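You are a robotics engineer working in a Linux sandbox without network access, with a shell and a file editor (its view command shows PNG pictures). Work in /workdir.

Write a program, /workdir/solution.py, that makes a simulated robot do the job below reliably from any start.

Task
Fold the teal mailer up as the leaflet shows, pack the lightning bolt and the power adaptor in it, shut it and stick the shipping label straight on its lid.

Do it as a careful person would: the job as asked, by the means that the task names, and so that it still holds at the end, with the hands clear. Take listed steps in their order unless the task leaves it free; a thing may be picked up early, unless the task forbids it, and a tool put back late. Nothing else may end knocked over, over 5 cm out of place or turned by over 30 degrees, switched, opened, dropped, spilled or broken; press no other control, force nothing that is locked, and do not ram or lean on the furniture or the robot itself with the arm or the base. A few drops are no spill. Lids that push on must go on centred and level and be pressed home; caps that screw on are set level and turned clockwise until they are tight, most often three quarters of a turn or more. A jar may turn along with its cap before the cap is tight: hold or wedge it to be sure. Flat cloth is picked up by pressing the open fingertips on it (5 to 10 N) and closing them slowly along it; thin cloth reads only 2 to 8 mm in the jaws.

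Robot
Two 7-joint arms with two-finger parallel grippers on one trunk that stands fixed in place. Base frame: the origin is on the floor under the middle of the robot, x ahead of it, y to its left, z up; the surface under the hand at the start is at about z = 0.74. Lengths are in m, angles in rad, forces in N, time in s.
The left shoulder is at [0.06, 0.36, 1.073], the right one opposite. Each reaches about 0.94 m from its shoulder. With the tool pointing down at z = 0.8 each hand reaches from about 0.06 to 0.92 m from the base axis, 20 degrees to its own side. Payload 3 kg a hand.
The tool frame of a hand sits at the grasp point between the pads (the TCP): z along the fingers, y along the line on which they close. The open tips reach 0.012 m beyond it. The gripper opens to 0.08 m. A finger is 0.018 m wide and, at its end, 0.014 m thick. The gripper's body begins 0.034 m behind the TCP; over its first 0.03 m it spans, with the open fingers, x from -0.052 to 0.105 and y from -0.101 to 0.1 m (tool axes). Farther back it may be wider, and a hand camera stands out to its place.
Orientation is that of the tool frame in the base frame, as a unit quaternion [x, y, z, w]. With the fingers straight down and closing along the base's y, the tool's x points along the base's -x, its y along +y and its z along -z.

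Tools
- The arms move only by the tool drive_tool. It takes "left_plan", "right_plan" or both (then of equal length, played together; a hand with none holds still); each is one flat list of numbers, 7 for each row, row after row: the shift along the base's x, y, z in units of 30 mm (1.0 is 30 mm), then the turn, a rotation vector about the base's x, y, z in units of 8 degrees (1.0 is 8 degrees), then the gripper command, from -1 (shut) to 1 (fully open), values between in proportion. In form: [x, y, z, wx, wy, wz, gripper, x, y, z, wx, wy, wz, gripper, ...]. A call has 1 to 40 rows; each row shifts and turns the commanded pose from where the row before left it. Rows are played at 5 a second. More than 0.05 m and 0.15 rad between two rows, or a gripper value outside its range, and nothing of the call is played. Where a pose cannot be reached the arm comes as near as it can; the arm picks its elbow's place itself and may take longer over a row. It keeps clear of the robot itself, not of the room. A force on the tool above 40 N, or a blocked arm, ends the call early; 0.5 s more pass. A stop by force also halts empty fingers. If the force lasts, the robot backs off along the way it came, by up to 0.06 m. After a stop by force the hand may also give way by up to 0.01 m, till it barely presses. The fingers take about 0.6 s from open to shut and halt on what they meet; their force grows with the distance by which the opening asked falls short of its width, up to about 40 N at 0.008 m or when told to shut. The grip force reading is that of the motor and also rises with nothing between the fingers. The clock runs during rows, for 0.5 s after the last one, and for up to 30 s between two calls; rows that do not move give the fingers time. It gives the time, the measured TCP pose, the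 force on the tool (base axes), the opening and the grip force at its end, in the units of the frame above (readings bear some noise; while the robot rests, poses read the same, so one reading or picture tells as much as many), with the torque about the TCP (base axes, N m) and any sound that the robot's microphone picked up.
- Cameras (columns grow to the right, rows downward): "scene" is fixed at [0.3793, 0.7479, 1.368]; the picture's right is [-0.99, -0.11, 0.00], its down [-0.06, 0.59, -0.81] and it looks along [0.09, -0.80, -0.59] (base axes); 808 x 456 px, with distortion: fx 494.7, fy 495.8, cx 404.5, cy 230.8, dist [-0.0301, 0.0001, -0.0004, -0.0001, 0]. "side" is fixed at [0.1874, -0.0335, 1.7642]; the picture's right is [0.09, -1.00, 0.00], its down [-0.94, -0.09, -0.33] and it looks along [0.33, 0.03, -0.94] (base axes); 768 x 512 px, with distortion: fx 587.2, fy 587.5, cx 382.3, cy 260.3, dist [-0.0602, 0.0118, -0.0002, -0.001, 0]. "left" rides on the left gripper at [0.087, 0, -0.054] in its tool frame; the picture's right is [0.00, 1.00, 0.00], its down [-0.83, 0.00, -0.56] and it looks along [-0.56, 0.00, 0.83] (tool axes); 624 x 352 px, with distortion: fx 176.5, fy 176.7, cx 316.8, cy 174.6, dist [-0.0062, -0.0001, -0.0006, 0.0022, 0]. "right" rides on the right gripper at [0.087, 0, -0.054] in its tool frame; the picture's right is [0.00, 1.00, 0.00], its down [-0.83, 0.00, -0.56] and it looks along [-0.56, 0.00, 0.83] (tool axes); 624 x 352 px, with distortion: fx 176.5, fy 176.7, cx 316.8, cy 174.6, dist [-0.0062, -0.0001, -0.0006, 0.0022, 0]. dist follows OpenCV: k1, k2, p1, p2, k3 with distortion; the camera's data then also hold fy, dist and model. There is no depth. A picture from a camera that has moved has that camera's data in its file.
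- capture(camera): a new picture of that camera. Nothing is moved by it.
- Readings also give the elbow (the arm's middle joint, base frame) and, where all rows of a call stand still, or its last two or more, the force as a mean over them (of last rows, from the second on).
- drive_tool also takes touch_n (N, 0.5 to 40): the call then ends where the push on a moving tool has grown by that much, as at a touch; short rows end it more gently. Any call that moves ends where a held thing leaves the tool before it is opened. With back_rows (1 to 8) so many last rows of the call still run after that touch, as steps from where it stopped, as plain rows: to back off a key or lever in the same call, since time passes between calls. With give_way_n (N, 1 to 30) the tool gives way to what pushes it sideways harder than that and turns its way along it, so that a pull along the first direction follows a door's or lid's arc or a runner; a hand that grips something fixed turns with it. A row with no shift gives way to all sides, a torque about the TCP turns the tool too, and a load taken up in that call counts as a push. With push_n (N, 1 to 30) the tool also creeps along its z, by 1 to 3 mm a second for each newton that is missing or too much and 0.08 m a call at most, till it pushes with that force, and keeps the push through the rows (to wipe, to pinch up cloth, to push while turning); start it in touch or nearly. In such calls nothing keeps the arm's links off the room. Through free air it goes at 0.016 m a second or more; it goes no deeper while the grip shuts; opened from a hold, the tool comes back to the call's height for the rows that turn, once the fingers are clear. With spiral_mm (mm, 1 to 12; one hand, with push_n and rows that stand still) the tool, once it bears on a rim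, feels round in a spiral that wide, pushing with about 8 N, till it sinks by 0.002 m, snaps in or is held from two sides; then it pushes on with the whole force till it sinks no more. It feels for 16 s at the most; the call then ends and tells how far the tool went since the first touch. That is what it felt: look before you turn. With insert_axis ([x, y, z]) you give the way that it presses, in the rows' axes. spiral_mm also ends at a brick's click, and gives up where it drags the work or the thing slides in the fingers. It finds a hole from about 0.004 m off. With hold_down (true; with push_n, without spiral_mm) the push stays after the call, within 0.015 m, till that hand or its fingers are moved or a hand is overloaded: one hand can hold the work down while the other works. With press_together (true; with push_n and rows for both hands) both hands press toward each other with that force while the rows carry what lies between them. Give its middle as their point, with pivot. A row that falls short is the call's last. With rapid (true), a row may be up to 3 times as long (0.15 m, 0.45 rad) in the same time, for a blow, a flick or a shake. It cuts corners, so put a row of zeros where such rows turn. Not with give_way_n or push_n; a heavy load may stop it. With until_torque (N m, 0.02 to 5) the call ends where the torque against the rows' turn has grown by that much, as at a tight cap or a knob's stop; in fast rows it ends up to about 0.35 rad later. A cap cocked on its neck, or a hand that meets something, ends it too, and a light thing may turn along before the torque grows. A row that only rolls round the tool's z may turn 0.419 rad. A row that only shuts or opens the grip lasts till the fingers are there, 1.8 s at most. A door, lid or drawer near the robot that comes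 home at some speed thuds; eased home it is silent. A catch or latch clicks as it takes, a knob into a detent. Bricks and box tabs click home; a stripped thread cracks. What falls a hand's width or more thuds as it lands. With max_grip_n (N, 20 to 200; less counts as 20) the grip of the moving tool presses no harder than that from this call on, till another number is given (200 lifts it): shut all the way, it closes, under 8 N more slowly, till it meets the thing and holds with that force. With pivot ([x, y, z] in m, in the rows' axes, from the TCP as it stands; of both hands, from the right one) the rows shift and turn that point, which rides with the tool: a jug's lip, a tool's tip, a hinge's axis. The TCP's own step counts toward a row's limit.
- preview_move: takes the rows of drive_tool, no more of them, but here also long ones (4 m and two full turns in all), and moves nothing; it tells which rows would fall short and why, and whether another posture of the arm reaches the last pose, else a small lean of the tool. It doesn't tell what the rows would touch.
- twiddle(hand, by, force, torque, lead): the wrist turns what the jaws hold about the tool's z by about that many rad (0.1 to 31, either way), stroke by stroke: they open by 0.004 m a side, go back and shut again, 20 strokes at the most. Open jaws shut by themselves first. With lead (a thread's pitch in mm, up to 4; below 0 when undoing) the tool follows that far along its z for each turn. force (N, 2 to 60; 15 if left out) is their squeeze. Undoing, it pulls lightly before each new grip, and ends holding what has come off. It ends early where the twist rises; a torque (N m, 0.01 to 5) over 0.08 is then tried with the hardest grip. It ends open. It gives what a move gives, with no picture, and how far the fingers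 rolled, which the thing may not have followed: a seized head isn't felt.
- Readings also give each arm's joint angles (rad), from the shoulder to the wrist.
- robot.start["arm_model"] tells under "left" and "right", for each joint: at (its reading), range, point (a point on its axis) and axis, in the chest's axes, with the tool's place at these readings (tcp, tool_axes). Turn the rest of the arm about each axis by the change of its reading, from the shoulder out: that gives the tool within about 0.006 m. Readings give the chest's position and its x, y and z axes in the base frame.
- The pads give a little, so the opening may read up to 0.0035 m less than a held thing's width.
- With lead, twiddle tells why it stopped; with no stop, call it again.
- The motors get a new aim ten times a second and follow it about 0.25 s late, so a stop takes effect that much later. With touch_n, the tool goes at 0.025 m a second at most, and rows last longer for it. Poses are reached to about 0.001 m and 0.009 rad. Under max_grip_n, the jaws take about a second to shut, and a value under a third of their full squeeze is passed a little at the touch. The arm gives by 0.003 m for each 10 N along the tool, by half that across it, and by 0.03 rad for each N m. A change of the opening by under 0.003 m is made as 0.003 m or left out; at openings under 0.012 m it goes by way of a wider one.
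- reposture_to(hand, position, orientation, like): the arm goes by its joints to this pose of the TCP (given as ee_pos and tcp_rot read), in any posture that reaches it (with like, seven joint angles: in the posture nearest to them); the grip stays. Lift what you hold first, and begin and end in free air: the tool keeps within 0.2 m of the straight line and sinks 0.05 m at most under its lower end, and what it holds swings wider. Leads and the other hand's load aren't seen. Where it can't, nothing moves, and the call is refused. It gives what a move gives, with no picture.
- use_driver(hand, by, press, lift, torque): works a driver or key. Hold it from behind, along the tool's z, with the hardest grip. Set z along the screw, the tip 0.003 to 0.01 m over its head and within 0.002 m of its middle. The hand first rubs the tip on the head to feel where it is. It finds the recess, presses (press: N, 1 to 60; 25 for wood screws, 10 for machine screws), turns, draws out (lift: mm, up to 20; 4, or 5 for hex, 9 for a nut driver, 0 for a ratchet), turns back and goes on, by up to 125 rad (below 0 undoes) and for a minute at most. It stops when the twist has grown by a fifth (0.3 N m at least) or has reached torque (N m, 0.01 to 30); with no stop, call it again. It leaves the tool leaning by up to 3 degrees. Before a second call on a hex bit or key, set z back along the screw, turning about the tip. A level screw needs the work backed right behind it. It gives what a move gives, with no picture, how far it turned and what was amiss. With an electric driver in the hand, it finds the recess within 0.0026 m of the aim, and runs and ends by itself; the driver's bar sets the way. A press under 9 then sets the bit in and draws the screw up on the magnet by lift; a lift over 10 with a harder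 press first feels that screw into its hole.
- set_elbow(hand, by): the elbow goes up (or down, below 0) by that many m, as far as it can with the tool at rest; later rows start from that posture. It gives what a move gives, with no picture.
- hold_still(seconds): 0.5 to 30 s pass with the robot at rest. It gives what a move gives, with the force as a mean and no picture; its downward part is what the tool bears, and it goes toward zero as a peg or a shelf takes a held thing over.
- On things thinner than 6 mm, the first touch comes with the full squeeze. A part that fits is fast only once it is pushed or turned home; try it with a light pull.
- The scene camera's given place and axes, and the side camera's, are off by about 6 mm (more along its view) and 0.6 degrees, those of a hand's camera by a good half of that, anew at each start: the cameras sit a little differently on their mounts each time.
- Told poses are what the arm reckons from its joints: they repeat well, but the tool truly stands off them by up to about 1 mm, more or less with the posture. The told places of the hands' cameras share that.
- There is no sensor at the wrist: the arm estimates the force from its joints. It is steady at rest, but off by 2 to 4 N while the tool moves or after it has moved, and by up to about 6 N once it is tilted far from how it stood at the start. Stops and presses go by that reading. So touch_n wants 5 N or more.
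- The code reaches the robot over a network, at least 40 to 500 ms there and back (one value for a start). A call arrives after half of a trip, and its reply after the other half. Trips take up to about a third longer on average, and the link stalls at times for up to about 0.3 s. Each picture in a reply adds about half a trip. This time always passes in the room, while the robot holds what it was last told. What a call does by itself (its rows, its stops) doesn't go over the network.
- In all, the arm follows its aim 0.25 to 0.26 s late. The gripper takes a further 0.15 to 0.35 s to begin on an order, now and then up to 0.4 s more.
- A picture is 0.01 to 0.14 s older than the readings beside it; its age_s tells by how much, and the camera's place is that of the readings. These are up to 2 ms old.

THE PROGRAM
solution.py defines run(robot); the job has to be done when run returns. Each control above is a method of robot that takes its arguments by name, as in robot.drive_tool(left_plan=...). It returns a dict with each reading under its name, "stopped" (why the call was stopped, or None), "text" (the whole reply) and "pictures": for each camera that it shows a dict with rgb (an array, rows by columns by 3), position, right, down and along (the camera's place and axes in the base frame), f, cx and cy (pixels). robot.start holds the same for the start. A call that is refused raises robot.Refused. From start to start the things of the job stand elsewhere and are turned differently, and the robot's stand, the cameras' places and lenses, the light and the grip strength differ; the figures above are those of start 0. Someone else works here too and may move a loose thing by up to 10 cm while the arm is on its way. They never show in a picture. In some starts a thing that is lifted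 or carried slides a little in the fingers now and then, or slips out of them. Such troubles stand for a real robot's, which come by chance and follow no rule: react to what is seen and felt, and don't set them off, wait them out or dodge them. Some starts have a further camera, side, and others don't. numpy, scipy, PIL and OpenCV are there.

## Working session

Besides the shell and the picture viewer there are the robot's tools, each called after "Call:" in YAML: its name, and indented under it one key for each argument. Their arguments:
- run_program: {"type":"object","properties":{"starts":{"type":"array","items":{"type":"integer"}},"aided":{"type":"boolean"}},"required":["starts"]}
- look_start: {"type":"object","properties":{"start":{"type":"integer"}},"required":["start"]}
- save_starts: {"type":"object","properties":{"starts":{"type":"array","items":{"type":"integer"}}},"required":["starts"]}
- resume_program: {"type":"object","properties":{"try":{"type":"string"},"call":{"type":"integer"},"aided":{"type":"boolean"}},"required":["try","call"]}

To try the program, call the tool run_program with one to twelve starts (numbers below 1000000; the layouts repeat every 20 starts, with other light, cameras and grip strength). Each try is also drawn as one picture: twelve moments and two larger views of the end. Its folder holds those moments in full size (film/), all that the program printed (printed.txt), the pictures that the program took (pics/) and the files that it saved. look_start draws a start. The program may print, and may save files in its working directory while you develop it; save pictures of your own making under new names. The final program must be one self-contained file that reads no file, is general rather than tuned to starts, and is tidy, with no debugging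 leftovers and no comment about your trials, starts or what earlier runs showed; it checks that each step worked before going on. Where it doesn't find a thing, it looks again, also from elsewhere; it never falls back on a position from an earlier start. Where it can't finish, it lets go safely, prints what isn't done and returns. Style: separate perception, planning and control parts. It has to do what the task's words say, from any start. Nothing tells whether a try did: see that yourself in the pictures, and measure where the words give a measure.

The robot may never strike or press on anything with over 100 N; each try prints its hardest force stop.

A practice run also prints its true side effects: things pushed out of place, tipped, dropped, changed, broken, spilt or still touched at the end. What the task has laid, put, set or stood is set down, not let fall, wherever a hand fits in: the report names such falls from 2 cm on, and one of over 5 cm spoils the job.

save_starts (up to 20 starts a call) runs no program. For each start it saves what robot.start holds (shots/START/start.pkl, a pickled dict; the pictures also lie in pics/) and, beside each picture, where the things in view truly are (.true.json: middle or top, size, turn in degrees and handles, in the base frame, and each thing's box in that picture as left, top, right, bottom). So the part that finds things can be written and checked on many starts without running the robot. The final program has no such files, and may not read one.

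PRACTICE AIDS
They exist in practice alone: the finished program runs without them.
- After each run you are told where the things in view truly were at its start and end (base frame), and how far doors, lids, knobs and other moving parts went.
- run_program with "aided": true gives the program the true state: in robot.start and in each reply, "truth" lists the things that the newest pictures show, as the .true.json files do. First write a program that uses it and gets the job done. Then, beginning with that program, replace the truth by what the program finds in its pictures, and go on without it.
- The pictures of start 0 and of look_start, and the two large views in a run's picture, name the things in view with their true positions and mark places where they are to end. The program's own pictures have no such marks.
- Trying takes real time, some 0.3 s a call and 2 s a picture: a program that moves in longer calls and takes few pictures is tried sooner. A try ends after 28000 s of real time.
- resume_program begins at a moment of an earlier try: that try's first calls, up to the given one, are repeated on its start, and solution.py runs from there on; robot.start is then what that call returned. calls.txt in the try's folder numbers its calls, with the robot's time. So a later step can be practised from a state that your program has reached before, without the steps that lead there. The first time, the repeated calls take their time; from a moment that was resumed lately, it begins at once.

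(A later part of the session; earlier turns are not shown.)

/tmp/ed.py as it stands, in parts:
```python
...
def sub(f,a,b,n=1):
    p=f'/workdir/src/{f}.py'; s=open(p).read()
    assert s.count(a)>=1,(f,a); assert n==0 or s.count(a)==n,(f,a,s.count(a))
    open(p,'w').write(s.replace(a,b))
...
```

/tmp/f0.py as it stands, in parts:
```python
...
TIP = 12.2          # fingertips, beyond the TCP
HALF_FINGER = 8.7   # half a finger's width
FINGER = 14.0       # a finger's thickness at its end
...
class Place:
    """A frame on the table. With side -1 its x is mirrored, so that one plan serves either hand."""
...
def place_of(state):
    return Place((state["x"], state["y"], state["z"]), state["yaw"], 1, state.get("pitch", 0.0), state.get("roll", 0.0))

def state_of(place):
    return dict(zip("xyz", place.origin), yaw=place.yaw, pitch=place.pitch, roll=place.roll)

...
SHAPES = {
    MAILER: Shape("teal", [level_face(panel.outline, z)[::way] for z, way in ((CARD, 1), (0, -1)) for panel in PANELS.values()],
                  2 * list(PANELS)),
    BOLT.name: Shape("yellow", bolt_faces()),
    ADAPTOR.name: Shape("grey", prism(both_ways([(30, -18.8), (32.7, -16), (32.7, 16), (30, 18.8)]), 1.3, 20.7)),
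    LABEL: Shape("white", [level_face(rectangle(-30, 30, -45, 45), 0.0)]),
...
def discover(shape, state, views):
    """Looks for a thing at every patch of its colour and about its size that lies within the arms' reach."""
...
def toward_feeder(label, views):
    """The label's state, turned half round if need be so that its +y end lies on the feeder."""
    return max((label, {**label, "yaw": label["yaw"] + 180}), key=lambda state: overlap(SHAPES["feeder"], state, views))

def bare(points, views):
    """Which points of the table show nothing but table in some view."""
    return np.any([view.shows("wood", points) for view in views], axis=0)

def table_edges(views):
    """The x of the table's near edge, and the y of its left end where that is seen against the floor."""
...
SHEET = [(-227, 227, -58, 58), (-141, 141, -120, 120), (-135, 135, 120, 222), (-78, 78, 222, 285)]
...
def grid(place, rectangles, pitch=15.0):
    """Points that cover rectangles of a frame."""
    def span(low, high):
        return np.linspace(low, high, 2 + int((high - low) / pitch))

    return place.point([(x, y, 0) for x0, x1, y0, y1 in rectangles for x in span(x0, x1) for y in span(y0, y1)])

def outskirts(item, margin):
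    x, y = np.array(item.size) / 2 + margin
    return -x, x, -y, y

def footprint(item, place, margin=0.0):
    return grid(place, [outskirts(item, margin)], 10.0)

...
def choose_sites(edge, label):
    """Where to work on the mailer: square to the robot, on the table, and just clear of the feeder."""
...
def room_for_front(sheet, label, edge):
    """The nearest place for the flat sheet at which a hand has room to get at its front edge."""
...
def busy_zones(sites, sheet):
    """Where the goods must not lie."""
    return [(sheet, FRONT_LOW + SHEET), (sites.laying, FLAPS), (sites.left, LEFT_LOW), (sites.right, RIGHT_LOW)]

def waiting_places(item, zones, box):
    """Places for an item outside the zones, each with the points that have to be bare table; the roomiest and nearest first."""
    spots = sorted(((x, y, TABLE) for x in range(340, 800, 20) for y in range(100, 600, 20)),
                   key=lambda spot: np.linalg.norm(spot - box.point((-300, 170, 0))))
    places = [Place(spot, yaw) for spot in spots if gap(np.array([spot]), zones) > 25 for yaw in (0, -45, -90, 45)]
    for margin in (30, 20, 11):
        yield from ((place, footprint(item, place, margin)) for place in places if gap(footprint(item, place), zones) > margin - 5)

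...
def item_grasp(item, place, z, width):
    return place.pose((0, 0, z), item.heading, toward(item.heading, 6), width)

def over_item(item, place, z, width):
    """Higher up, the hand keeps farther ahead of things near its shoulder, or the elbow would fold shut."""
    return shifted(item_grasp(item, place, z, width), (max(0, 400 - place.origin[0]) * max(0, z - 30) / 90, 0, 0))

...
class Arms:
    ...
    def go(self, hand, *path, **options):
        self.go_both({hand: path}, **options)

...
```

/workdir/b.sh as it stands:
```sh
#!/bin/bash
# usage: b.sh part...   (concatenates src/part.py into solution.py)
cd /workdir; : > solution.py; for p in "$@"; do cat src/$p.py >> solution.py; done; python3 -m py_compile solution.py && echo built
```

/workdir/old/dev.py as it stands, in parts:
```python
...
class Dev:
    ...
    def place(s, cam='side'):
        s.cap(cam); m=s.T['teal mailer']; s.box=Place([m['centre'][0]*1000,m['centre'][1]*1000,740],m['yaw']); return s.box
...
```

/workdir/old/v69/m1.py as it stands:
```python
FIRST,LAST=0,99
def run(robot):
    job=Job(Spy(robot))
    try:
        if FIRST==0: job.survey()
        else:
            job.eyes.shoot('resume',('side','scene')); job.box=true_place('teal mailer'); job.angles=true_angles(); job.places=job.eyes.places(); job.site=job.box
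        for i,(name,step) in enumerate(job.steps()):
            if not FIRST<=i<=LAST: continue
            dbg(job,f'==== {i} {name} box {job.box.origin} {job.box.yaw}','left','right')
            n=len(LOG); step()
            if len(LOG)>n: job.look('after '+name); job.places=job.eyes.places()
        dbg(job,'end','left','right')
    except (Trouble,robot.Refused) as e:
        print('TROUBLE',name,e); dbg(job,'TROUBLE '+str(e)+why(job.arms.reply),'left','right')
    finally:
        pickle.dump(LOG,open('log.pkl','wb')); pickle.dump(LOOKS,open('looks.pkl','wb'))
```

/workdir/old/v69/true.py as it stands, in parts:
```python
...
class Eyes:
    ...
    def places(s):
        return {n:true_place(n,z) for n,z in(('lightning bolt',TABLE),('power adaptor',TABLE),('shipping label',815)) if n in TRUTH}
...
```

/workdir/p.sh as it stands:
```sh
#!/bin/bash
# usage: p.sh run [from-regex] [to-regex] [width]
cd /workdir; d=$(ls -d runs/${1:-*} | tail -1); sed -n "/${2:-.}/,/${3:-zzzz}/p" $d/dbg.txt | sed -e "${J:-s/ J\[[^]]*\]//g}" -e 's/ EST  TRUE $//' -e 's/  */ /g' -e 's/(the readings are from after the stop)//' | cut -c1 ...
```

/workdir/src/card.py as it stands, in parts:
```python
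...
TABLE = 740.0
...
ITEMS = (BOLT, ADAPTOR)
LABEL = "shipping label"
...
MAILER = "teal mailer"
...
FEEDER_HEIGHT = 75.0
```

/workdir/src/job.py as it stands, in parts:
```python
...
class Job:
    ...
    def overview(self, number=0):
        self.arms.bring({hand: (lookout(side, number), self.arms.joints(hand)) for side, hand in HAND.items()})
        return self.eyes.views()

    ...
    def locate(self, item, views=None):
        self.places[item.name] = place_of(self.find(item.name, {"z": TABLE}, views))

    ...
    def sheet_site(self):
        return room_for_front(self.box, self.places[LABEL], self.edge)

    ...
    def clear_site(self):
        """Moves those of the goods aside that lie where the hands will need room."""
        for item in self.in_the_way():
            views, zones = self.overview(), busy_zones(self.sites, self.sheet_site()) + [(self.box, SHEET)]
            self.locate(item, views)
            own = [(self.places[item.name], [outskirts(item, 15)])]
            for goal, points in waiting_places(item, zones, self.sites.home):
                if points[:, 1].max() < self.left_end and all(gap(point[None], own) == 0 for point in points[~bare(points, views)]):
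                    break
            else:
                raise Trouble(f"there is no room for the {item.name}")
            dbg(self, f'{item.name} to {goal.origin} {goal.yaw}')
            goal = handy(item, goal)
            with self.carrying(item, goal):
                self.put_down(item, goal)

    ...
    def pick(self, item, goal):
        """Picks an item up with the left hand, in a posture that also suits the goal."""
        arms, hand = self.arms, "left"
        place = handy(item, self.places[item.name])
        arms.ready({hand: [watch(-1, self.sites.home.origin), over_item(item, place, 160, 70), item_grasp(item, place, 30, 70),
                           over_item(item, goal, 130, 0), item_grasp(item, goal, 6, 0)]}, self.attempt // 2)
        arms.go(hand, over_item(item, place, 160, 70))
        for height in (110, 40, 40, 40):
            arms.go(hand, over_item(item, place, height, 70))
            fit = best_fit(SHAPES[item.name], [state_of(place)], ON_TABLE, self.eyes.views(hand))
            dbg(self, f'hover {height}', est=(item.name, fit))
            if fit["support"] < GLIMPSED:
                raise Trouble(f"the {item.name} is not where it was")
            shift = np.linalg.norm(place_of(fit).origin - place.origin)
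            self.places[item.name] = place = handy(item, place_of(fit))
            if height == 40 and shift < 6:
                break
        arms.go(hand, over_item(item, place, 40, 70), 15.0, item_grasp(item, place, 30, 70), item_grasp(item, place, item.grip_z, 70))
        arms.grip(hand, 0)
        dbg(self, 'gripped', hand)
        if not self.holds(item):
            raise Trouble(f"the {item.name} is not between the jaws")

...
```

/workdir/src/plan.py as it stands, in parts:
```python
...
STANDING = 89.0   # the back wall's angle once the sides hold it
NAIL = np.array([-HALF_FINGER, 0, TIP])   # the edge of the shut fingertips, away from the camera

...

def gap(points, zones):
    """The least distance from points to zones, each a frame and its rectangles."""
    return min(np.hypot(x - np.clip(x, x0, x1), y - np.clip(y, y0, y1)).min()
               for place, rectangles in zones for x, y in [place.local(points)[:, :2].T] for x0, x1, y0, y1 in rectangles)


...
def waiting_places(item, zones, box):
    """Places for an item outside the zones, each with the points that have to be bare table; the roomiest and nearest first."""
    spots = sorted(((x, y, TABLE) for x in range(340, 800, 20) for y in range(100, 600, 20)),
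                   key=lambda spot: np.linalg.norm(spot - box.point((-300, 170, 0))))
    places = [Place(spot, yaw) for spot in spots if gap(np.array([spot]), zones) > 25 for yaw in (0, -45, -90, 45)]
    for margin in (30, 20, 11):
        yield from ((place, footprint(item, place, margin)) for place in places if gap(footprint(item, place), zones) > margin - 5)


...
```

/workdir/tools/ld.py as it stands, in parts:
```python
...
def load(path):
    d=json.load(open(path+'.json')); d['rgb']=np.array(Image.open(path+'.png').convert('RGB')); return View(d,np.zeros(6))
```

```bash
cd /workdir; cat src/dev.py; ls runs/102_start313 runs/102_start313/film | head -40; ./p.sh '102_start313*' 1 400 200 | grep -n -i -E "adaptor|TROUBLE|hover" | head -50
```

```text
np.set_printoptions(precision=1, suppress=True, linewidth=250)
import pickle, time, traceback
NAMES={'front wall':'front','back wall':'back','lid':'lid','tuck flap':'tuck'}
for _s in('left','right'): NAMES.update({f'{_s} front ear':f'{_s} front ear',f'{_s} back ear':f'{_s} back ear',f'{_s} outer wall':f'{_s} outer',f'{_s} wall top':f'{_s} top',f'{_s} inner wall':f'{_s} inner',f'{_s} lid wing':f'{_s} wing'})
TRUTH={}; LOG=[]; FITS=[]
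def take(r):
    for t in r.get('truth',[]): TRUTH[t['name'].replace('teal mailer ','')]=t
def true_angles(): return {v:TRUTH[k]['now'] for k,v in NAMES.items() if k in TRUTH}
def short(A): return ' '.join(f"{''.join(w[0] for w in n.split())}={v:.0f}" for n,v in sorted(A.items()) if abs(v)>1.5 and n in PANELS and not(n.endswith(('top','inner','outer','ear')) and abs(v-90)<4))
def dbg(job,name,*hands,est=None):
    name=str(name); a=job.arms; B=job.box if 'yaw' in job.mailer else Place([0,0,0],0); out=f"{a.reply['clock']:.0f} #{len(LOG)} {name}:"
    for h in hands:
        p=a.measured(h); out+=f" {h[0]}{B.local(p.pos)} w{p.width:.1f} F{a.force(h)@B.axes} J{a.joints(h)}"
    m=TRUTH.get('teal mailer')
    if m and hands and not est: out+=f" box{B.local(np.array(m['centre'])*1000).round()} {m['yaw']:.0f}/{m['tilt']}"
    out+=''.join(' <'+l[:40]+'>' for l in a.reply['text'].split('\n') if 'heard' in l)
    if est:
        n,s=est; t=TRUTH.get(n); FITS.append((len(LOG),name,n,dict(s),dict(TRUTH))); out+=f" sup {s['support']:.2f}"
        if 'yaw' in s:
            out+=f" at({s['x']:.0f},{s['y']:.0f},{s['yaw']:.0f})"
            if t:
                d=wrap(s['yaw']-t['yaw']); d=d if n==MAILER else (d+90)%180-90
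                out+=f" err({s['x']-t['centre'][0]*1000:.1f},{s['y']-t['centre'][1]*1000:.1f},{d:.1f})"
            if n==MAILER: out+=' EST '+short(s)+' TRUE'
    if hands and not est or est and est[0]==MAILER: out+=' '+short(true_angles())
    open('dbg.txt','a').write(out+'\n')
    if name.startswith('===='): STATES.append((len(LOG)-1,name,{k:v for k,v in vars(job).items() if k not in('arms','eyes','troubles')},job.eyes.mounts)); STATES[-1]=pickle.dumps(plain(STATES[-1]))
STATES=[]
def plain(x):
    if isinstance(x,Place): return ('Place',list(map(float,x.origin)),x.yaw)
    if isinstance(x,Item): return x.name
    if isinstance(x,dict): return {k:plain(v) for k,v in x.items()}
    if isinstance(x,(list,tuple,set,np.ndarray)): return [plain(v) for v in x]
    return round(float(x),3) if isinstance(x,(float,np.floating)) else x
class Spy:
    def __init__(s,robot): s.robot=robot; LOG.append(('start',{},{x:v for x,v in robot.start.items() if x not in('pictures','truth')})); take(robot.start)
    def __getattr__(s,n):
        f=getattr(s.robot,n)
        if not callable(f) or n in('Refused',): return f
        def g(**k):
            t=time.time(); r=f(**k); take(r); LOG.append((n,k,{'real':time.time()-t,**{x:v for x,v in r.items() if x not in('pictures','truth')}})); return r
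        return g
def restore(job,S):
    _,_,V,M=S; P=lambda p:Place(p[1],p[2])
    job.mailer=V['mailer']; job.places={k:P(p) for k,p in V['places'].items()}; job.packed={i for i in ITEMS if i.name in V['packed']}; job.locked=set(V['locked'])
    job.labelled=V['labelled']; job.edge=V['edge']; job.left_end=V.get('left_end',600); job.sites=Sites(*map(P,V['sites']))
    for h in SIDE: job.eyes.mounts[h][:]=M[h]
def run(robot):
    job=Job(Spy(robot))
    try:
        steps=job.steps()
        if RESUME: restore(job,RESUME); steps=steps[[s.name for s in steps].index(RESUME[1][5:-2]):]
        for step in steps[:COUNT]:
            if not job.perform(step): print('NOT DONE',step.name); dbg(job,'NOT DONE '+step.name); break
        dbg(job,'end','left','right')
    except Exception: print("CRASH"); dbg(job,"CRASH "+traceback.format_exc()[-400:])
    finally:
        pickle.dump(LOG,open('log.pkl','wb')); pickle.dump((FITS,STATES,job.eyes.mounts),open('fits.pkl','wb'))
runs/102_start313:
calls.txt
dbg.txt
film
film.png
fits.pkl
log.pkl
pics
printed.txt
solution.py

runs/102_start313/film:
00_0s.png
01_36s.png
02_73s.png
03_107s.png
04_154s.png
05_223s.png
06_284s.png
07_401s.png
08_561s.png
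09_691s.png
10_810s.png
11_915s.png
5:22 #16 find power adaptor 0: sup 0.97 at(416,264,-38) err(-0.9,-1.2,1.1)
11:42 #25 hover 110: sup 0.89 at(588,244,-1) err(0.4,-0.5,1.0)
12:45 #28 hover 40: sup 0.74 at(623,299,2) err(-0.5,-0.8,2.3)
13:48 #31 hover 40: sup 0.63 at(622,300,1) err(-0.8,-0.1,1.2)
16:66 #43 find power adaptor 0: sup 0.98 at(416,264,-38) err(-1.0,-0.8,1.0)
17:66 #43 power adaptor to [660. 280. 740.] -90.0:
18:77 #48 hover 110: sup 0.73 at(418,264,-39) err(1.1,-1.5,-0.0)
19:80 #51 hover 40: sup 0.66 at(419,264,-38) err(1.6,-1.1,1.3)
21:86 #54 TROUBLE stopped in row 4 (left hand): the held thing left the tool: l[-283.5 151.2 142.8] w27.4 F[ 2.6 0.2 -0.9] r[190.8 9.2 349.5] w0.0 F[-0.4 0.7 -1.1] box[-1. -0. 1.] -76/0 
24:100 #64 find power adaptor 0: sup 0.98 at(409,255,-36) err(-0.7,-1.3,-0.1)
25:100 #64 power adaptor to [680. 260. 740.] -45.0:
26:110 #69 hover 110: sup 0.73 at(411,254,-36) err(1.5,-1.8,-0.1)
27:113 #72 hover 40: sup 0.51 at(412,254,-35) err(2.2,-1.7,1.0)
86:597 #280 hover 110: sup 0.91 at(621,401,1) err(-0.4,-0.5,1.3)
87:600 #283 hover 40: sup 0.59 at(620,401,1) err(-0.9,-0.1,0.8)
94:633 #305 ==== packing the power adaptor 0:
95:639 #309 find power adaptor 0: sup 0.30 at(807,203,-95) err(127.6,-58.7,-49.0)
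96:644 #313 find power adaptor 1: sup 0.87 at(678,262,-43) err(-1.1,0.2,2.5)
97:655 #319 hover 110: sup 0.67 at(680,260,-45) err(1.2,-1.6,0.6)
98:658 #322 hover 40: sup 0.43 at(681,261,-45) err(1.9,-1.1,0.6)
99:662 #323 TROUBLE stopped in row 4 (left hand): the force on the tool passed its limit at 50 N : l[-252.7 206.8 45.2] w69.6 F[ 2.5 -1.3 2.8] r[184.2 2.8 330.3] w0.0 F[-1.8 1.9 -0.9] box[-0. -1. 1.] -90
101:668 #329 ==== packing the power adaptor 1:
102:674 #333 find power adaptor 0: sup 0.23 at(682,262,-107) err(3.3,-0.4,-61.1)
103:678 #337 find power adaptor 1: sup 0.88 at(678,263,-46) err(-1.0,0.8,0.3)
104:690 #343 hover 110: sup 0.66 at(680,260,-45) err(1.0,-1.6,0.7)
105:693 #346 hover 40: sup 0.46 at(681,261,-46) err(2.2,-1.4,0.4)
106:696 #347 TROUBLE stopped in row 4 (left hand): the force on the tool passed its limit at 54 N : l[-253. 205.8 45.4] w69.9 F[ 3.2 -3.2 3.2] r[184.5 1. 330.2] w0.0 F[-1. 0.7 -1.3] box[-0. -1. 1.] -90/0 
108:702 #353 ==== packing the power adaptor 2:
109:708 #357 find power adaptor 0: sup 0.38 at(680,261,-41) err(0.8,-1.0,4.8)
110:714 #361 find power adaptor 1: sup 0.85 at(678,263,-46) err(-1.1,0.9,0.5)
111:727 #368 hover 110: sup 0.68 at(680,260,-46) err(1.3,-1.7,0.5)
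112:730 #371 hover 40: sup 0.45 at(681,261,-45) err(2.0,-0.9,0.7)
113:734 #372 TROUBLE stopped in row 4 (left hand): the force on the tool passed its limit at 49 N : l[-253.3 205.4 44.9] w69.6 F[ 2.9 -3.6 1.9] r[184.9 0.5 329.9] w0.0 F[-1.6 1.4 -0.2] box[-0. -1. 1.] -90
115:740 #378 ==== packing the power adaptor 3:
116:746 #382 find power adaptor 0: sup 0.22 at(816,345,-142) err(136.8,82.9,84.3)
117:751 #386 find power adaptor 1: sup 0.85 at(678,263,-44) err(-1.3,0.9,1.7)
118:764 #393 hover 110: sup 0.68 at(680,260,-45) err(1.0,-1.8,0.7)
119:767 #396 hover 40: sup 0.53 at(681,261,-45) err(1.9,-1.4,0.8)
120:770 #397 TROUBLE stopped in row 4 (left hand): the force on the tool passed its limit at 49 N : l[-252.8 206.1 45.1] w69.9 F[ 0.8 -2. 3.2] r[184.1 1.1 330.5] w0.0 F[-1.5 1. 0.9] box[-0. -1. 1.] -90/0 
122:778 #404 ==== packing the power adaptor 4:
123:784 #408 find power adaptor 0: sup 0.26 at(811,343,-130) err(131.9,80.9,-84.2)
124:788 #412 find power adaptor 1: sup 0.85 at(678,263,-45) err(-1.1,0.8,1.1)
125:807 #419 hover 110: sup 0.64 at(680,260,-45) err(1.0,-1.7,0.7)
126:810 #422 hover 40: sup 0.44 at(681,261,-45) err(1.7,-1.4,0.6)
127:813 #423 TROUBLE stopped in row 4 (left hand): the force on the tool passed its limit at 48 N : l[-254.2 206.1 45. ] w70.1 F[ 1. -2. 2.4] r[185. 0.7 329.4] w0.0 F[-0.4 1.5 -1. ] box[-0. -1. 1.] -90/0 
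129:826 #430 ==== packing the power adaptor 5:
130:832 #434 find power adaptor 0: sup 0.25 at(809,344,-125) err(129.7,82.2,-78.8)
131:837 #438 find power adaptor 1: sup 0.84 at(678,263,-46) err(-1.3,0.9,-0.4)
132:855 #445 hover 110: sup 0.63 at(680,260,-45) err(1.1,-1.6,0.7)
133:858 #448 hover 40: sup 0.45 at(681,261,-45) err(1.8,-1.1,0.6)
```

```bash
cd /workdir; python3 - <<'P'
import pickle,numpy as np
L=pickle.load(open('runs/102_start313/log.pkl','rb'))
for i in (322,323):
    n,k,r=L[i]; print(i,n,{a:(np.round(b,2).tolist() if isinstance(b,list) else b) for a,b in k.items()}); print(r['text'][:1500])
for i in (321,322): 
    n,k,r=L[i]; print(i,n,r['text'][:600])
F,S,M=pickle.load(open('runs/102_start313/fits.pkl','rb'))
T=F[-1][4]
for k,v in T.items():
    if 'now' not in v: print(k,{a:b for a,b in v.items() if a in('centre','size','yaw','top')})
P
ls runs/102_start313/pics | tail -30
```

```text
322 drive_tool {'left_plan': [0.02, 0.02, 0.0, -0.0, 0.0, -0.01, 0.75, 0.0, 0.0, -0.33, 0.0, 0.0, 0.0, 0.75, 0.0, 0.0, -0.33, 0.0, 0.0, 0.0, 0.75, 0.0, 0.0, -0.33, 0.0, 0.0, 0.0, 0.75]}
clock: 661.5
left_ee_pos: [0.6827, 0.261, 0.7852]
left_tcp_rot: [0.382, 0.923, 0.002, 0.054]
left_contact_force: [-1.3, -2.5, 2.8]
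left_moment: [0.2, 0.03, 0.1]
left_grip_width: 0.0696
left_grip_force: 0.1
left_joint angles: [-0.817, 1.14, 1.063, 1.861, -1.302, 0.902, 0.084]
left_elbow: [0.3211, 0.5321, 1.169]
right_ee_pos: [0.476, -0.1746, 1.0703]
right_tcp_rot: [-0.693, 0.695, 0.136, 0.133]
right_contact_force: [1.9, 1.8, -0.9]
right_moment: [-0.11, 0.31, -0.19]
right_grip_width: 0.0
right_grip_force: 27.4
right_joint angles: [-1.318, 1.393, 1.943, 2.398, -1.009, 1.337, -0.442]
right_elbow: [0.2108, -0.6369, 1.159]
left joints allow a turn about the tool's z of: [3.665, -3.316]
chest position: [-0.0001, 0.0001, 1.0731]
chest axes: [[1.0, 0.0, 0.0001], [0.0, 1.0, 0.0001], [-0.0001, -0.0001, 1.0]]
stops so far: 1, the hardest at 50 N
stopped in row 4 (left hand): the force on the tool passed its limit at 50 N (the readings are from after the stop); the commanded pose is now the measured one
323 drive_tool {'left_plan': [-0.01, 0.0, 0.07, 0.0, -0.0, -0.0, 1.0, 0.0, 0.0, 0.0, 0.0, 0.0, 0.0, 1.0, 0.0, 0.0, 0.0, 0.0, 0.0, 0.0, 1.0, 0.0, 0.0, 0.0, 0.0, 0.0, 0.0, 1.0]}
clock: 663.1
left_ee_pos: [0.6827, 0.261, 0.7862]
left_tcp_rot: [0.382, 0.923, -0.001, 0.054]
left_contact_force: [0.8, -1.5, -0.8]
left_mean force: [0.72, -1.7, -0.5]
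left_moment: [0.04, 0.02, 0.05]
left_grip_width: 0.0795
left_grip_force: 0.1
left_joint angles: [-0.82, 1.141, 1.066, 1.861, -1.295, 0.902, 0.079]
left_elbow: [0.32, 0.5329, 1.168]
right_ee_pos: [0.4761, -0.1748, 1.0703]
right_tcp_rot: [-0.693, 0.695, 0.136, 0.133]
right_contact_force: [1.8, 1.5, -0.6]
right_mean force: [1.8, 1.41, -0.57]
right_moment: [-0.09, 0.31, -0.29]
right_grip_width: 0.0
right_grip_force: 26.6
right_joint angles: [-1.318, 1.393, 1.943, 2.398, -1.009, 1.337, -0.442]
right_elbow: [0.2108, -0.6369, 1.159]
left joints allow a turn about the tool's z of: [3.665, -3.316]
chest position: [0.0, 0.0001, 1.0731]
chest axes: [[1.0, 0.0, 0.0], [0.0, 1.0, 0.0], [0.0, 0.0, 1.0]]
stops so far: 1, the hardest at 50 N
321 capture taken
322 drive_tool clock: 661.5
left_ee_pos: [0.6827, 0.261, 0.7852]
left_tcp_rot: [0.382, 0.923, 0.002, 0.054]
left_contact_force: [-1.3, -2.5, 2.8]
left_moment: [0.2, 0.03, 0.1]
left_grip_width: 0.0696
left_grip_force: 0.1
left_joint angles: [-0.817, 1.14, 1.063, 1.861, -1.302, 0.902, 0.084]
left_elbow: [0.3211, 0.5321, 1.169]
right_ee_pos: [0.476, -0.1746, 1.0703]
right_tcp_rot: [-0.693, 0.695, 0.136, 0.133]
right_contact_force: [1.9, 1.8, -0.9]
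right_moment: [-0.11, 0.31, -0.19]
right_grip_width: 0.0
right_grip_force: 27.4
right_joint angles: [-1.318, 1.393, 1.943, 2.398, -1.009, 1.337, -0.442]
right_elbow: 
teal mailer {'centre': [0.473, 0.01, 0.741], 'size': [0.186, 0.113, 0.003], 'yaw': -90.0}
lightning bolt {'centre': [0.472, 0.031, 0.751], 'size': [0.12, 0.05, 0.017], 'yaw': 134.0}
inside {'top': [0.477, 0.01, 0.743], 'size': [0.142, 0.086], 'yaw': -90.0}
power adaptor {'centre': [0.679, 0.262, 0.751], 'size': [0.066, 0.038, 0.022], 'yaw': 134.0}
shipping label {'centre': [0.457, -0.395, 0.815], 'size': [0.06, 0.09, 0.0], 'yaw': -69.0}
label feeder {'centre': [0.492, -0.381, 0.777], 'size': [0.12, 0.118, 0.075], 'yaw': -69.0}
pink neon reel {'centre': [0.776, 0.331, 0.758], 'size': [0.156, 0.156, 0.036], 'yaw': 12.0}
mailer leaflet {'centre': [0.772, -0.038, 0.873], 'size': [0.42, 0.193, 0.265], 'yaw': -88.0}
486_left.json
486_left.png
489_right.json
489_right.png
490_left.json
490_left.png
498_left.json
498_left.png
501_left.json
501_left.png
508_right.json
508_right.png
509_left.json
509_left.png
512_right.json
512_right.png
513_left.json
513_left.png
516_right.json
516_right.png
517_left.json
517_left.png
525_left.json
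525_left.png
528_left.json
528_left.png
534_right.json
534_right.png
535_left.json
535_left.png
```

View /workdir/runs/102_start313/film/09_691s.png

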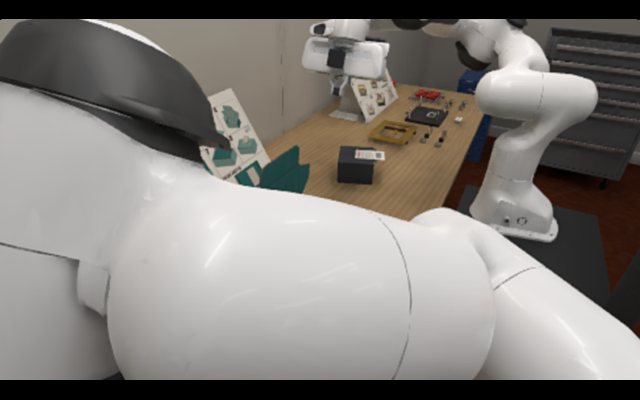

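```bash
cd /workdir; cat tools/ld.py; cat tools/ed.py | head -20; ls runs/099_start313/pics | head -20; ls shots | head -50; ls shots/13 shots/13/pics 2>/dev/null
```

```text
import json,sys
from PIL import Image
for f in 'geo card see plan'.split(): exec(open(f'/workdir/src/{f}.py').read())
def load(path):
    d=json.load(open(path+'.json')); d['rgb']=np.array(Image.open(path+'.png').convert('RGB')); return View(d,np.zeros(6))
import re
def sub(f,a,b,n=1):
    p=f'/workdir/src/{f}.py'; s=open(p).read()
    assert s.count(a)>=1,(f,a); assert n==0 or s.count(a)==n,(f,a,s.count(a))
    open(p,'w').write(s.replace(a,b))
def cut(f,a,b,new):
    p=f'/workdir/src/{f}.py'; s=open(p).read(); assert s.count(a)==1,(f,a,s.count(a)); i=s.index(a); j=s.index(b,i) if b else len(s)
    open(p,'w').write(s[:i]+new+s[j:])
0
1
10
11
12
13
14
15
16
17
18
19
2
3
4
5
6
7
8
9
shots/13:
pics
start.pkl

shots/13/pics:
000_left.json
000_left.png
000_left.true.json
000_right.json
000_right.png
000_right.true.json
000_scene.json
000_scene.png
000_scene.true.json
000_side.json
000_side.png
000_side.true.jsonls: cannot access 'runs/099_start313/pics': No such file or directory
```

```bash
cd /workdir; ls runs | tail -40; ls runs/098_start300 runs/099_start313; df -h /workdir | tail -1; ls runs/102_start313/pics | head -24; python3 - <<'P'
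import json,glob
for k in range(20):
    T={}
    for f in glob.glob(f'/workdir/shots/{k}/pics/*.true.json'):
        d=json.load(open(f)); d=d['things'] if isinstance(d,dict) and 'things' in d else d
        for t in (d if isinstance(d,list) else d.get('truth',[])): T[t['name']]=t
    print(k,{n[:8]:([round(x*1000) for x in t.get('centre',t.get('top'))[:2]],t.get('yaw')) for n,t in T.items() if n in('teal mailer','lightning bolt','power adaptor','pink neon reel','label feeder','mailer leaflet')}, [n for n in T if not n.startswith('teal') and n not in('inside','shipping label','lightning bolt','power adaptor','pink neon reel','label feeder','mailer leaflet')])
P
```

```text
088_start213
089_start213
090_start213
091_start213
092_start213
093_start215
094_start215
095_start213
095_start214
095_start215
096_start213
097_start102
097_start210
098_start300
098_start302
098_start305
098_start309
098_start310
098_start312
098_start313
098_start314
098_start315
098_start318
099_start301
099_start303
099_start304
099_start306
099_start307
099_start308
099_start311
099_start316
099_start317
099_start319
100_start306
100_start316
101_start306
102_start306
102_start310
102_start313
102_start317
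runs/098_start300:
calls.txt
film
film.png
pics
printed.txt
solution.py
/dev/vda        252G  5.3G   76G   7% /
000_left.json
000_left.png
000_right.json
000_right.png
000_scene.json
000_scene.png
000_side.json
000_side.png
003_right.json
003_right.png
004_left.json
004_left.png
013_right.json
013_right.png
014_left.json
014_left.png
018_right.json
018_right.png
019_left.json
019_left.png
023_right.json
023_right.png
024_left.json
024_left.png
0 {'teal mai': ([535, 75], 140.0), 'lightnin': ([680, 281], 112.0), 'power ad': ([425, 298], 123.0), 'label fe': ([518, -324], -65.0)} []
1 {'teal mai': ([474, 33], -25.0), 'lightnin': ([658, 397], 82.0), 'power ad': ([483, 386], -124.0), 'label fe': ([641, -234], -61.0)} []
2 {'teal mai': ([487, -149], 17.0), 'lightnin': ([503, 276], 108.0), 'power ad': ([320, 276], -129.0), 'label fe': ([546, -395], -90.0)} []
3 {'teal mai': ([500, -37], -86.0), 'lightnin': ([563, 415], -150.0), 'power ad': ([621, 285], -62.0)} []
4 {'teal mai': ([519, 4], -118.0), 'lightnin': ([448, 271], -100.0), 'power ad': ([548, 219], 58.0), 'label fe': ([727, -420], -84.0)} []
5 {'teal mai': ([540, -7], -116.0), 'lightnin': ([521, 299], -13.0), 'power ad': ([666, 254], -8.0), 'label fe': ([794, -282], -127.0)} []
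6 {'teal mai': ([457, -13], -78.0), 'lightnin': ([744, 174], 7.0), 'power ad': ([574, 371], 39.0), 'label fe': ([681, -279], -94.0)} []
7 {'teal mai': ([513, 171], -54.0), 'lightnin': ([641, 442], -56.0), 'power ad': ([487, 374], -126.0)} []
8 {'teal mai': ([462, 110], -95.0), 'lightnin': ([675, 304], -46.0), 'power ad': ([378, 355], -34.0), 'label fe': ([661, -274], -60.0)} []
9 {'teal mai': ([474, 78], -106.0), 'lightnin': ([694, 335], -28.0), 'power ad': ([455, 388], 0.0), 'label fe': ([689, -201], -104.0)} []
10 {'teal mai': ([324, 5], -91.0), 'lightnin': ([310, 346], -87.0), 'power ad': ([510, 253], -113.0), 'mailer l': ([776, -63], -89.0), 'label fe': ([512, -311], -114.0)} []
11 {'teal mai': ([566, 16], -128.0), 'lightnin': ([692, 363], -76.0), 'power ad': ([497, 277], 5.0), 'label fe': ([641, -379], -77.0)} []
12 {'teal mai': ([636, -5], 157.0), 'lightnin': ([575, 421], 95.0), 'power ad': ([778, 179], 23.0)} []
13 {'teal mai': ([335, -46], -76.0), 'lightnin': ([588, 245], 178.0), 'power ad': ([417, 265], 141.0), 'label fe': ([492, -381], -69.0), 'pink neo': ([775, 330], 12.0)} []
14 {'teal mai': ([344, -38], -87.0), 'lightnin': ([399, 246], 169.0), 'power ad': ([559, 179], -84.0), 'label fe': ([576, -353], -114.0), 'pink neo': ([825, 280], 12.0)} []
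15 {'teal mai': ([540, 119], -104.0), 'lightnin': ([760, 286], 38.0), 'power ad': ([825, 162], 58.0), 'label fe': ([713, -280], -84.0)} []
16 {'teal mai': ([423, 2], -82.0), 'lightnin': ([537, 267], -145.0), 'power ad': ([549, 404], 160.0), 'label fe': ([637, -339], -65.0), 'pink neo': ([875, 380], 12.0)} []
17 {'teal mai': ([439, 71], -49.0), 'lightnin': ([438, 399], -108.0), 'power ad': ([325, 440], 154.0), 'label fe': ([497, -224], -62.0)} []
18 {'teal mai': ([549, -8], -61.0), 'lightnin': ([799, 331], -48.0), 'power ad': ([525, 327], -128.0), 'label fe': ([692, -285], -76.0)} []
19 {'teal mai': ([592, -34], 7.0), 'lightnin': ([719, 385], 137.0), 'power ad': ([450, 338], -143.0), 'label fe': ([646, -345], -90.0)} []ls: cannot access 'runs/099_start313': No such file or directory
```

```bash
cd /workdir; python3 - <<'P'
exec(open('tools/ed.py').read())
sub('plan','''NAIL = np.array([-HALF_FINGER, 0, TIP])''','''PLAY = 12.0       # how much wider than an item the jaws come down on it
NAIL = np.array([-HALF_FINGER, 0, TIP])''')
sub('plan','''def gap(points, zones):''','''def finger_room(item, place):
    """The points that the fingers need on both sides of an item."""
    reach = (item.width + PLAY) / 2 + FINGER + 8
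    return grid(Place(place.origin, place.yaw + item.heading), [(-14, 14, -reach, reach)], 5.0)


def gap(points, zones):''')
sub('plan','''        yield from ((place, footprint(item, place, margin)) for place in places if gap(footprint(item, place), zones) > margin - 5)
''','''        for place in places:
            if gap(footprint(item, place), zones) > margin - 5:
                yield place, np.vstack([footprint(item, place, margin), finger_room(item, place)])
''')
sub('job','''        arms.go(hand, over_item(item, place, 40, 70), 15.0, item_grasp(item, place, 30, 70), item_grasp(item, place, item.grip_z, 70))
''','''        width = item.width + PLAY
        arms.go(hand, over_item(item, place, 40, width), item_grasp(item, place, 40, width))
        arms.go(hand, item_grasp(item, place, item.grip_z, width), step=5, touch_n=10)
''')
P
cat > tools/wp.py <<'P'
import glob,sys,time
exec(open('/workdir/tools/ld.py').read())
np.set_printoptions(precision=0,suppress=True)
import pickle
for run in sys.argv[1:]:
    ps=sorted(p[:-4] for p in glob.glob(run+'/pics/*.png') if not p.split('/')[-1].startswith('000'))[:6]
    V=[load(p) for p in ps]; ov=V[:2]
    m=discover(SHAPES[MAILER],{'z':TABLE},ov); box=place_of(m)
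    pl={i.name:place_of(discover(SHAPES[i.name],{'z':TABLE},ov)) for i in ITEMS}
    lab=place_of(toward_feeder(discover(SHAPES[LABEL],{'z':TABLE+FEEDER_HEIGHT},ov),ov))
    edge,left=table_edges(ov); sites=choose_sites(edge,lab); ss=room_for_front(box,lab,edge)
    zones=busy_zones(sites,ss); out=f'{run} edge {edge:.0f} left {left:.0f} '+str({k[:5]:v.origin[:2] for k,v in pl.items()})
    pickle.dump((m,{k:state_of(v) for k,v in pl.items()},state_of(lab),edge,left),open('/tmp/wp_'+run[-3:]+'.pkl','wb'))
    zz=zones+[(box,SHEET)]; moved=[]
    for item in ITEMS:
        if gap(footprint(item,pl[item.name]),zones)<4:
            own=[(pl[item.name],[outskirts(item,15)])]; gone=[z for z,_ in moved]; new=[n for _,n in moved]
            for goal,points in waiting_places(item,zz,sites.home):
                if points[:,1].max()<left and all(gap(p[None],own+gone)==0 for p in points[~bare(points,ov)]) and (not new or gap(points,new)>0):
                    out+=f'\n    {item.name} -> {goal.origin[:2]} {goal.yaw} zonegap {gap(footprint(item,goal),zz):.0f} npts {len(points)}'; break
            else: out+=f'\n    {item.name} NO ROOM'
            moved.append((own[0],(goal,[outskirts(item,0)])))
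    print(out,flush=True)
P
(python3 tools/wp.py runs/098_start3* > /tmp/wp1.txt 2>&1 &); python3 tools/wp.py runs/099_start3* > /tmp/wp2.txt 2>&1; sleep 20; cat /tmp/wp1.txt /tmp/wp2.txt
```

```text
runs/098_start300 edge 297 left 549 {'light': array([679., 276.]), 'power': array([417., 299.])}
    lightning bolt -> [660. 340.] -90.0 zonegap 25 npts 400
    power adaptor -> [740. 320.] -90.0 zonegap 86 npts 294
runs/098_start302 edge 251 left 445 {'light': array([502., 270.]), 'power': array([316., 272.])}
    lightning bolt -> [660. 320.] -90.0 zonegap 25 npts 400
    power adaptor -> [720. 220.] 45.0 zonegap 48 npts 294
runs/098_start305 edge 399 left 547 {'light': array([520., 294.]), 'power': array([663., 250.])}
    lightning bolt -> [700. 340.] 0.0 zonegap 30 npts 400
runs/098_start309 edge 307 left 543 {'light': array([697., 330.]), 'power': array([458., 383.])}
    power adaptor -> [680. 260.] 0.0 zonegap 37 npts 294
runs/098_start310 edge 228 left 497 {'light': array([303., 344.]), 'power': array([508., 249.])}
    power adaptor -> [680. 280.] -45.0 zonegap 33 npts 294
runs/098_start312 edge 399 left 501 {'light': array([576., 420.]), 'power': array([778., 180.])}
    lightning bolt -> [660. 320.] -90.0 zonegap 25 npts 400
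    power adaptor -> [740. 320.] -90.0 zonegap 100 npts 294
runs/098_start313 edge 226 left 443 {'light': array([584., 241.]), 'power': array([412., 260.])}
    lightning bolt -> [660. 280.] -90.0 zonegap 25 npts 284
    power adaptor -> [340. 380.] 45.0 zonegap 7 npts 220
runs/098_start314 edge 251 left 397 {'light': array([394., 245.]), 'power': array([556., 176.])}
    lightning bolt -> [660. 300.] -90.0 zonegap 25 npts 400
    power adaptor -> [700. 200.] 0.0 zonegap 21 npts 248
runs/098_start315 edge 395 left 447 {'light': array([759., 282.]), 'power': array([826., 155.])}
    power adaptor -> [680. 360.] -45.0 zonegap 31 npts 294
runs/098_start318 edge 399 left 503 {'light': array([800., 331.]), 'power': array([525., 328.])}
    power adaptor -> [660. 320.] -90.0 zonegap 31 npts 294
runs/099_start301 edge 301 left 543 {'light': array([656., 399.]), 'power': array([482., 388.])}
    power adaptor -> [700. 320.] 45.0 zonegap 35 npts 294
runs/099_start303 edge 357 left 499 {'light': array([563., 416.]), 'power': array([622., 286.])}
    power adaptor -> [660. 300.] -90.0 zonegap 31 npts 294
runs/099_start304 edge 347 left 451 {'light': array([443., 272.]), 'power': array([545., 219.])}
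    lightning bolt -> [660. 320.] -90.0 zonegap 25 npts 400
    power adaptor -> [740. 320.] -90.0 zonegap 111 npts 294
runs/099_start306 edge 353 left 497 {'light': array([749., 175.]), 'power': array([576., 371.])}
    power adaptor -> [660. 320.] -90.0 zonegap 31 npts 294
runs/099_start307 edge 299 left 543 {'light': array([638., 445.]), 'power': array([483., 375.])}
    power adaptor -> [740. 460.] -90.0 zonegap 36 npts 294
runs/099_start308 edge 299 left 543 {'light': array([674., 299.]), 'power': array([370., 351.])}
    lightning bolt -> [660. 320.] -90.0 zonegap 25 npts 400
    power adaptor -> [740. 360.] -90.0 zonegap 110 npts 294
runs/099_start311 edge 399 left 505 {'light': array([695., 365.]), 'power': array([496., 275.])}
    power adaptor -> [600. 400.] 0.0 zonegap 26 npts 294
runs/099_start316 edge 303 left 499 {'light': array([538., 265.]), 'power': array([552., 404.])}
    lightning bolt -> [660. 320.] -90.0 zonegap 25 npts 400
runs/099_start317 edge 253 left 595 {'light': array([438., 396.]), 'power': array([326., 435.])}
    lightning bolt -> [700. 360.] 45.0 zonegap 30 npts 400
    power adaptor -> [660. 480.] -45.0 zonegap 38 npts 294
runs/099_start319 edge 355 left 501 {'light': array([711., 366.]), 'power': array([450., 342.])}
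    power adaptor -> [660. 320.] -90.0 zonegap 30 npts 294
```

```bash
cd /workdir; python3 - <<'P'
exec(open('tools/ed.py').read())
sub('plan','''    """The points that the fingers need on both sides of an item."""
    reach = (item.width + PLAY) / 2 + FINGER + 8
    return grid(Place(place.origin, place.yaw + item.heading), [(-14, 14, -reach, reach)], 5.0)
''','''    """The zone that the fingers need on both sides of an item."""
    reach = (item.width + PLAY) / 2 + FINGER + 8
    return Place(place.origin, place.yaw + item.heading), [(-14, 14, -reach, reach)]
''')
sub('plan','''finger_room(item, place)])''','''grid(*finger_room(item, place), 5.0)])''')
sub('job','''            views, zones = self.overview(), busy_zones(self.sites, self.sheet_site()) + [(self.box, SHEET)]
            self.locate(item, views)
''','''            views, zones = self.overview(), busy_zones(self.sites, self.sheet_site()) + [(self.box, SHEET)]
            zones += [finger_room(other, self.places[other.name]) for other in ITEMS if other != item]
            self.locate(item, views)
''')
s=open('tools/wp.py').read()
s=s.replace("for goal,points in waiting_places(item,zz,sites.home):","for goal,points in waiting_places(item,zz+[finger_room(o,pl[o.name]) for o in ITEMS if o!=item],sites.home):")
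s=s.replace("            moved.append(","            pl[item.name]=goal; moved.append(")
open('tools/wp.py','w').write(s)
P
(python3 tools/wp.py runs/098_start3* > /tmp/wp1.txt 2>&1 &); python3 tools/wp.py runs/099_start3* > /tmp/wp2.txt 2>&1; sleep 20; cat /tmp/wp1.txt /tmp/wp2.txt | sed 's/array//g;s/runs.09._//'; cat src/m1.py; ./b.sh geo card see plan ctl job dev m1
```

```text
start300 edge 297 left 549 {'light': ([679., 276.]), 'power': ([417., 299.])}
    lightning bolt -> [660. 340.] -90.0 zonegap 25 npts 400
    power adaptor -> [740. 280.] -90.0 zonegap 56 npts 294
start302 edge 251 left 445 {'light': ([502., 270.]), 'power': ([316., 272.])}
    lightning bolt -> [660. 320.] -90.0 zonegap 25 npts 400
    power adaptor -> [720. 220.] 45.0 zonegap 48 npts 294
start305 edge 399 left 547 {'light': ([520., 294.]), 'power': ([663., 250.])}
    lightning bolt -> [700. 360.] 0.0 zonegap 30 npts 400
start309 edge 307 left 543 {'light': ([697., 330.]), 'power': ([458., 383.])}
    power adaptor -> [640. 440.] 0.0 zonegap 36 npts 294
start310 edge 228 left 497 {'light': ([303., 344.]), 'power': ([508., 249.])}
    power adaptor -> [680. 280.] -45.0 zonegap 33 npts 294
start312 edge 399 left 501 {'light': ([576., 420.]), 'power': ([778., 180.])}
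    lightning bolt -> [660. 320.] -90.0 zonegap 25 npts 400
    power adaptor -> [740. 260.] -90.0 zonegap 45 npts 294
start313 edge 226 left 443 {'light': ([584., 241.]), 'power': ([412., 260.])}
    lightning bolt -> [660. 280.] -90.0 zonegap 25 npts 284
    power adaptor -> [340. 380.] 45.0 zonegap 7 npts 220
start314 edge 251 left 397 {'light': ([394., 245.]), 'power': ([556., 176.])}
    lightning bolt -> [660. 300.] -90.0 zonegap 25 npts 400
    power adaptor -> [700. 200.] 0.0 zonegap 21 npts 248
start315 edge 395 left 447 {'light': ([759., 282.]), 'power': ([826., 155.])}
    power adaptor -> [680. 360.] -45.0 zonegap 31 npts 294
start318 edge 399 left 503 {'light': ([800., 331.]), 'power': ([525., 328.])}
    power adaptor -> [660. 320.] -90.0 zonegap 31 npts 294
start301 edge 301 left 543 {'light': ([656., 399.]), 'power': ([482., 388.])}
    power adaptor -> [700. 320.] 45.0 zonegap 35 npts 294
start303 edge 357 left 499 {'light': ([563., 416.]), 'power': ([622., 286.])}
    power adaptor -> [660. 300.] -90.0 zonegap 31 npts 294
start304 edge 347 left 451 {'light': ([443., 272.]), 'power': ([545., 219.])}
    lightning bolt -> [660. 320.] -90.0 zonegap 25 npts 400
    power adaptor -> [740. 260.] -90.0 zonegap 69 npts 294
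start306 edge 353 left 497 {'light': ([749., 175.]), 'power': ([576., 371.])}
    power adaptor -> [660. 320.] -90.0 zonegap 31 npts 294
start307 edge 299 left 543 {'light': ([638., 445.]), 'power': ([483., 375.])}
    power adaptor -> [740. 460.] -90.0 zonegap 36 npts 294
start308 edge 299 left 543 {'light': ([674., 299.]), 'power': ([370., 351.])}
    lightning bolt -> [660. 320.] -90.0 zonegap 25 npts 400
    power adaptor -> [600. 420.] 45.0 zonegap 28 npts 294
start311 edge 399 left 505 {'light': ([695., 365.]), 'power': ([496., 275.])}
    power adaptor -> [600. 400.] 0.0 zonegap 26 npts 294
start316 edge 303 left 499 {'light': ([538., 265.]), 'power': ([552., 404.])}
    lightning bolt -> [660. 320.] -90.0 zonegap 25 npts 400
start317 edge 253 left 595 {'light': ([438., 396.]), 'power': ([326., 435.])}
    lightning bolt -> [700. 360.] 45.0 zonegap 30 npts 400
    power adaptor -> [660. 480.] -45.0 zonegap 38 npts 294
start319 edge 355 left 501 {'light': ([711., 366.]), 'power': ([450., 342.])}
    power adaptor -> [720. 260.] 0.0 zonegap 38 npts 294
RESUME=None; COUNT=99
built
```

```bash
cd /workdir; sed 's/npts {len(points)}.; break/npts {len(points)}\x27; first=first or goal; cnt+=1/; s/            else: out+=f.*NO ROOM./            goal=first/; s/            own=\[/            first=None; cnt=0; own=[/' tools/wp.py > /tmp/wp2.py; python3 /tmp/wp2.py runs/098_start313 runs/102_start313 runs/095_start213 runs/098_start314 | sed 's/array//g' | awk '{k=$1 $2; c[k]++; if ($1 ~ /^runs/) {delete c; print} else if (c[k]<=14) print}'
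```

```text
runs/098_start313 edge 226 left 443 {'light': ([584., 241.]), 'power': ([412., 260.])}
    lightning bolt -> [660. 280.] -90.0 zonegap 25 npts 284
    lightning bolt -> [660. 260.] -90.0 zonegap 25 npts 284
    lightning bolt -> [660. 240.] -90.0 zonegap 20 npts 284
    lightning bolt -> [680. 220.] 0.0 zonegap 10 npts 284
    lightning bolt -> [700. 220.] 0.0 zonegap 30 npts 284
    power adaptor -> [340. 380.] 45.0 zonegap 7 npts 220
runs/102_start313 edge 226 left 443 {'light': ([584., 241.]), 'power': ([412., 260.])}
    lightning bolt -> [660. 280.] -90.0 zonegap 25 npts 284
    lightning bolt -> [660. 260.] -90.0 zonegap 25 npts 284
    lightning bolt -> [660. 240.] -90.0 zonegap 20 npts 284
    lightning bolt -> [680. 220.] 0.0 zonegap 10 npts 284
    lightning bolt -> [700. 220.] 0.0 zonegap 30 npts 284
    power adaptor -> [340. 380.] 45.0 zonegap 7 npts 220
runs/095_start213 edge 228 left 445 {'light': ([584., 248.]), 'power': ([418., 266.])}
    lightning bolt -> [660. 320.] -90.0 zonegap 25 npts 338
    lightning bolt -> [660. 300.] -90.0 zonegap 25 npts 338
    lightning bolt -> [660. 280.] -90.0 zonegap 25 npts 338
    lightning bolt -> [660. 260.] -90.0 zonegap 25 npts 338
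    lightning bolt -> [660. 320.] -90.0 zonegap 25 npts 284
    lightning bolt -> [660. 300.] -90.0 zonegap 25 npts 284
    lightning bolt -> [660. 280.] -90.0 zonegap 25 npts 284
    lightning bolt -> [680. 280.] -45.0 zonegap 10 npts 284
    lightning bolt -> [660. 260.] -90.0 zonegap 25 npts 284
    lightning bolt -> [680. 260.] -45.0 zonegap 10 npts 284
    lightning bolt -> [680. 240.] 0.0 zonegap 10 npts 284
    lightning bolt -> [680. 240.] 45.0 zonegap 10 npts 284
    power adaptor -> [600. 400.] -90.0 zonegap 12 npts 220
    power adaptor -> [640. 200.] -90.0 zonegap 7 npts 220
    power adaptor -> [580. 400.] -90.0 zonegap 12 npts 220
    power adaptor -> [560. 400.] -90.0 zonegap 12 npts 220
    power adaptor -> [540. 400.] -90.0 zonegap 12 npts 220
    power adaptor -> [520. 400.] -90.0 zonegap 12 npts 220
    power adaptor -> [500. 400.] -90.0 zonegap 12 npts 220
    power adaptor -> [480. 400.] -90.0 zonegap 12 npts 220
    power adaptor -> [460. 400.] -90.0 zonegap 12 npts 220
    power adaptor -> [440. 400.] -90.0 zonegap 12 npts 220
    power adaptor -> [420. 400.] -90.0 zonegap 12 npts 220
    power adaptor -> [400. 400.] -90.0 zonegap 12 npts 220
    power adaptor -> [380. 400.] -90.0 zonegap 12 npts 220
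    power adaptor -> [360. 400.] -90.0 zonegap 12 npts 220
runs/098_start314 edge 251 left 397 {'light': ([394., 245.]), 'power': ([556., 176.])}
    lightning bolt -> [660. 300.] -90.0 zonegap 25 npts 400
    lightning bolt -> [660. 280.] -90.0 zonegap 25 npts 400
    lightning bolt -> [680. 300.] -90.0 zonegap 45 npts 400
    lightning bolt -> [680. 280.] -90.0 zonegap 45 npts 400
    lightning bolt -> [660. 260.] -90.0 zonegap 25 npts 400
    lightning bolt -> [680. 260.] -90.0 zonegap 40 npts 400
    lightning bolt -> [660. 300.] -90.0 zonegap 25 npts 338
    lightning bolt -> [660. 280.] -90.0 zonegap 25 npts 338
    lightning bolt -> [680. 300.] -90.0 zonegap 45 npts 338
    lightning bolt -> [680. 280.] -90.0 zonegap 45 npts 338
    lightning bolt -> [660. 260.] -90.0 zonegap 25 npts 338
    lightning bolt -> [700. 300.] -90.0 zonegap 65 npts 338
    lightning bolt -> [680. 260.] -90.0 zonegap 40 npts 338
    lightning bolt -> [660. 240.] -90.0 zonegap 20 npts 338
    power adaptor -> [700. 200.] 0.0 zonegap 21 npts 248
    power adaptor -> [720. 200.] -45.0 zonegap 48 npts 248
    power adaptor -> [700. 180.] -45.0 zonegap 20 npts 248
    power adaptor -> [720. 180.] 0.0 zonegap 22 npts 248
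    power adaptor -> [720. 180.] 45.0 zonegap 20 npts 248
    power adaptor -> [700. 200.] 0.0 zonegap 21 npts 220
    power adaptor -> [720. 200.] -45.0 zonegap 48 npts 220
    power adaptor -> [720. 200.] -90.0 zonegap 36 npts 220
    power adaptor -> [720. 200.] 45.0 zonegap 34 npts 220
    power adaptor -> [700. 180.] -45.0 zonegap 20 npts 220
    power adaptor -> [700. 180.] -90.0 zonegap 15 npts 220
    power adaptor -> [720. 180.] 0.0 zonegap 22 npts 220
    power adaptor -> [720. 180.] -45.0 zonegap 34 npts 220
    power adaptor -> [720. 180.] -90.0 zonegap 35 npts 220
```

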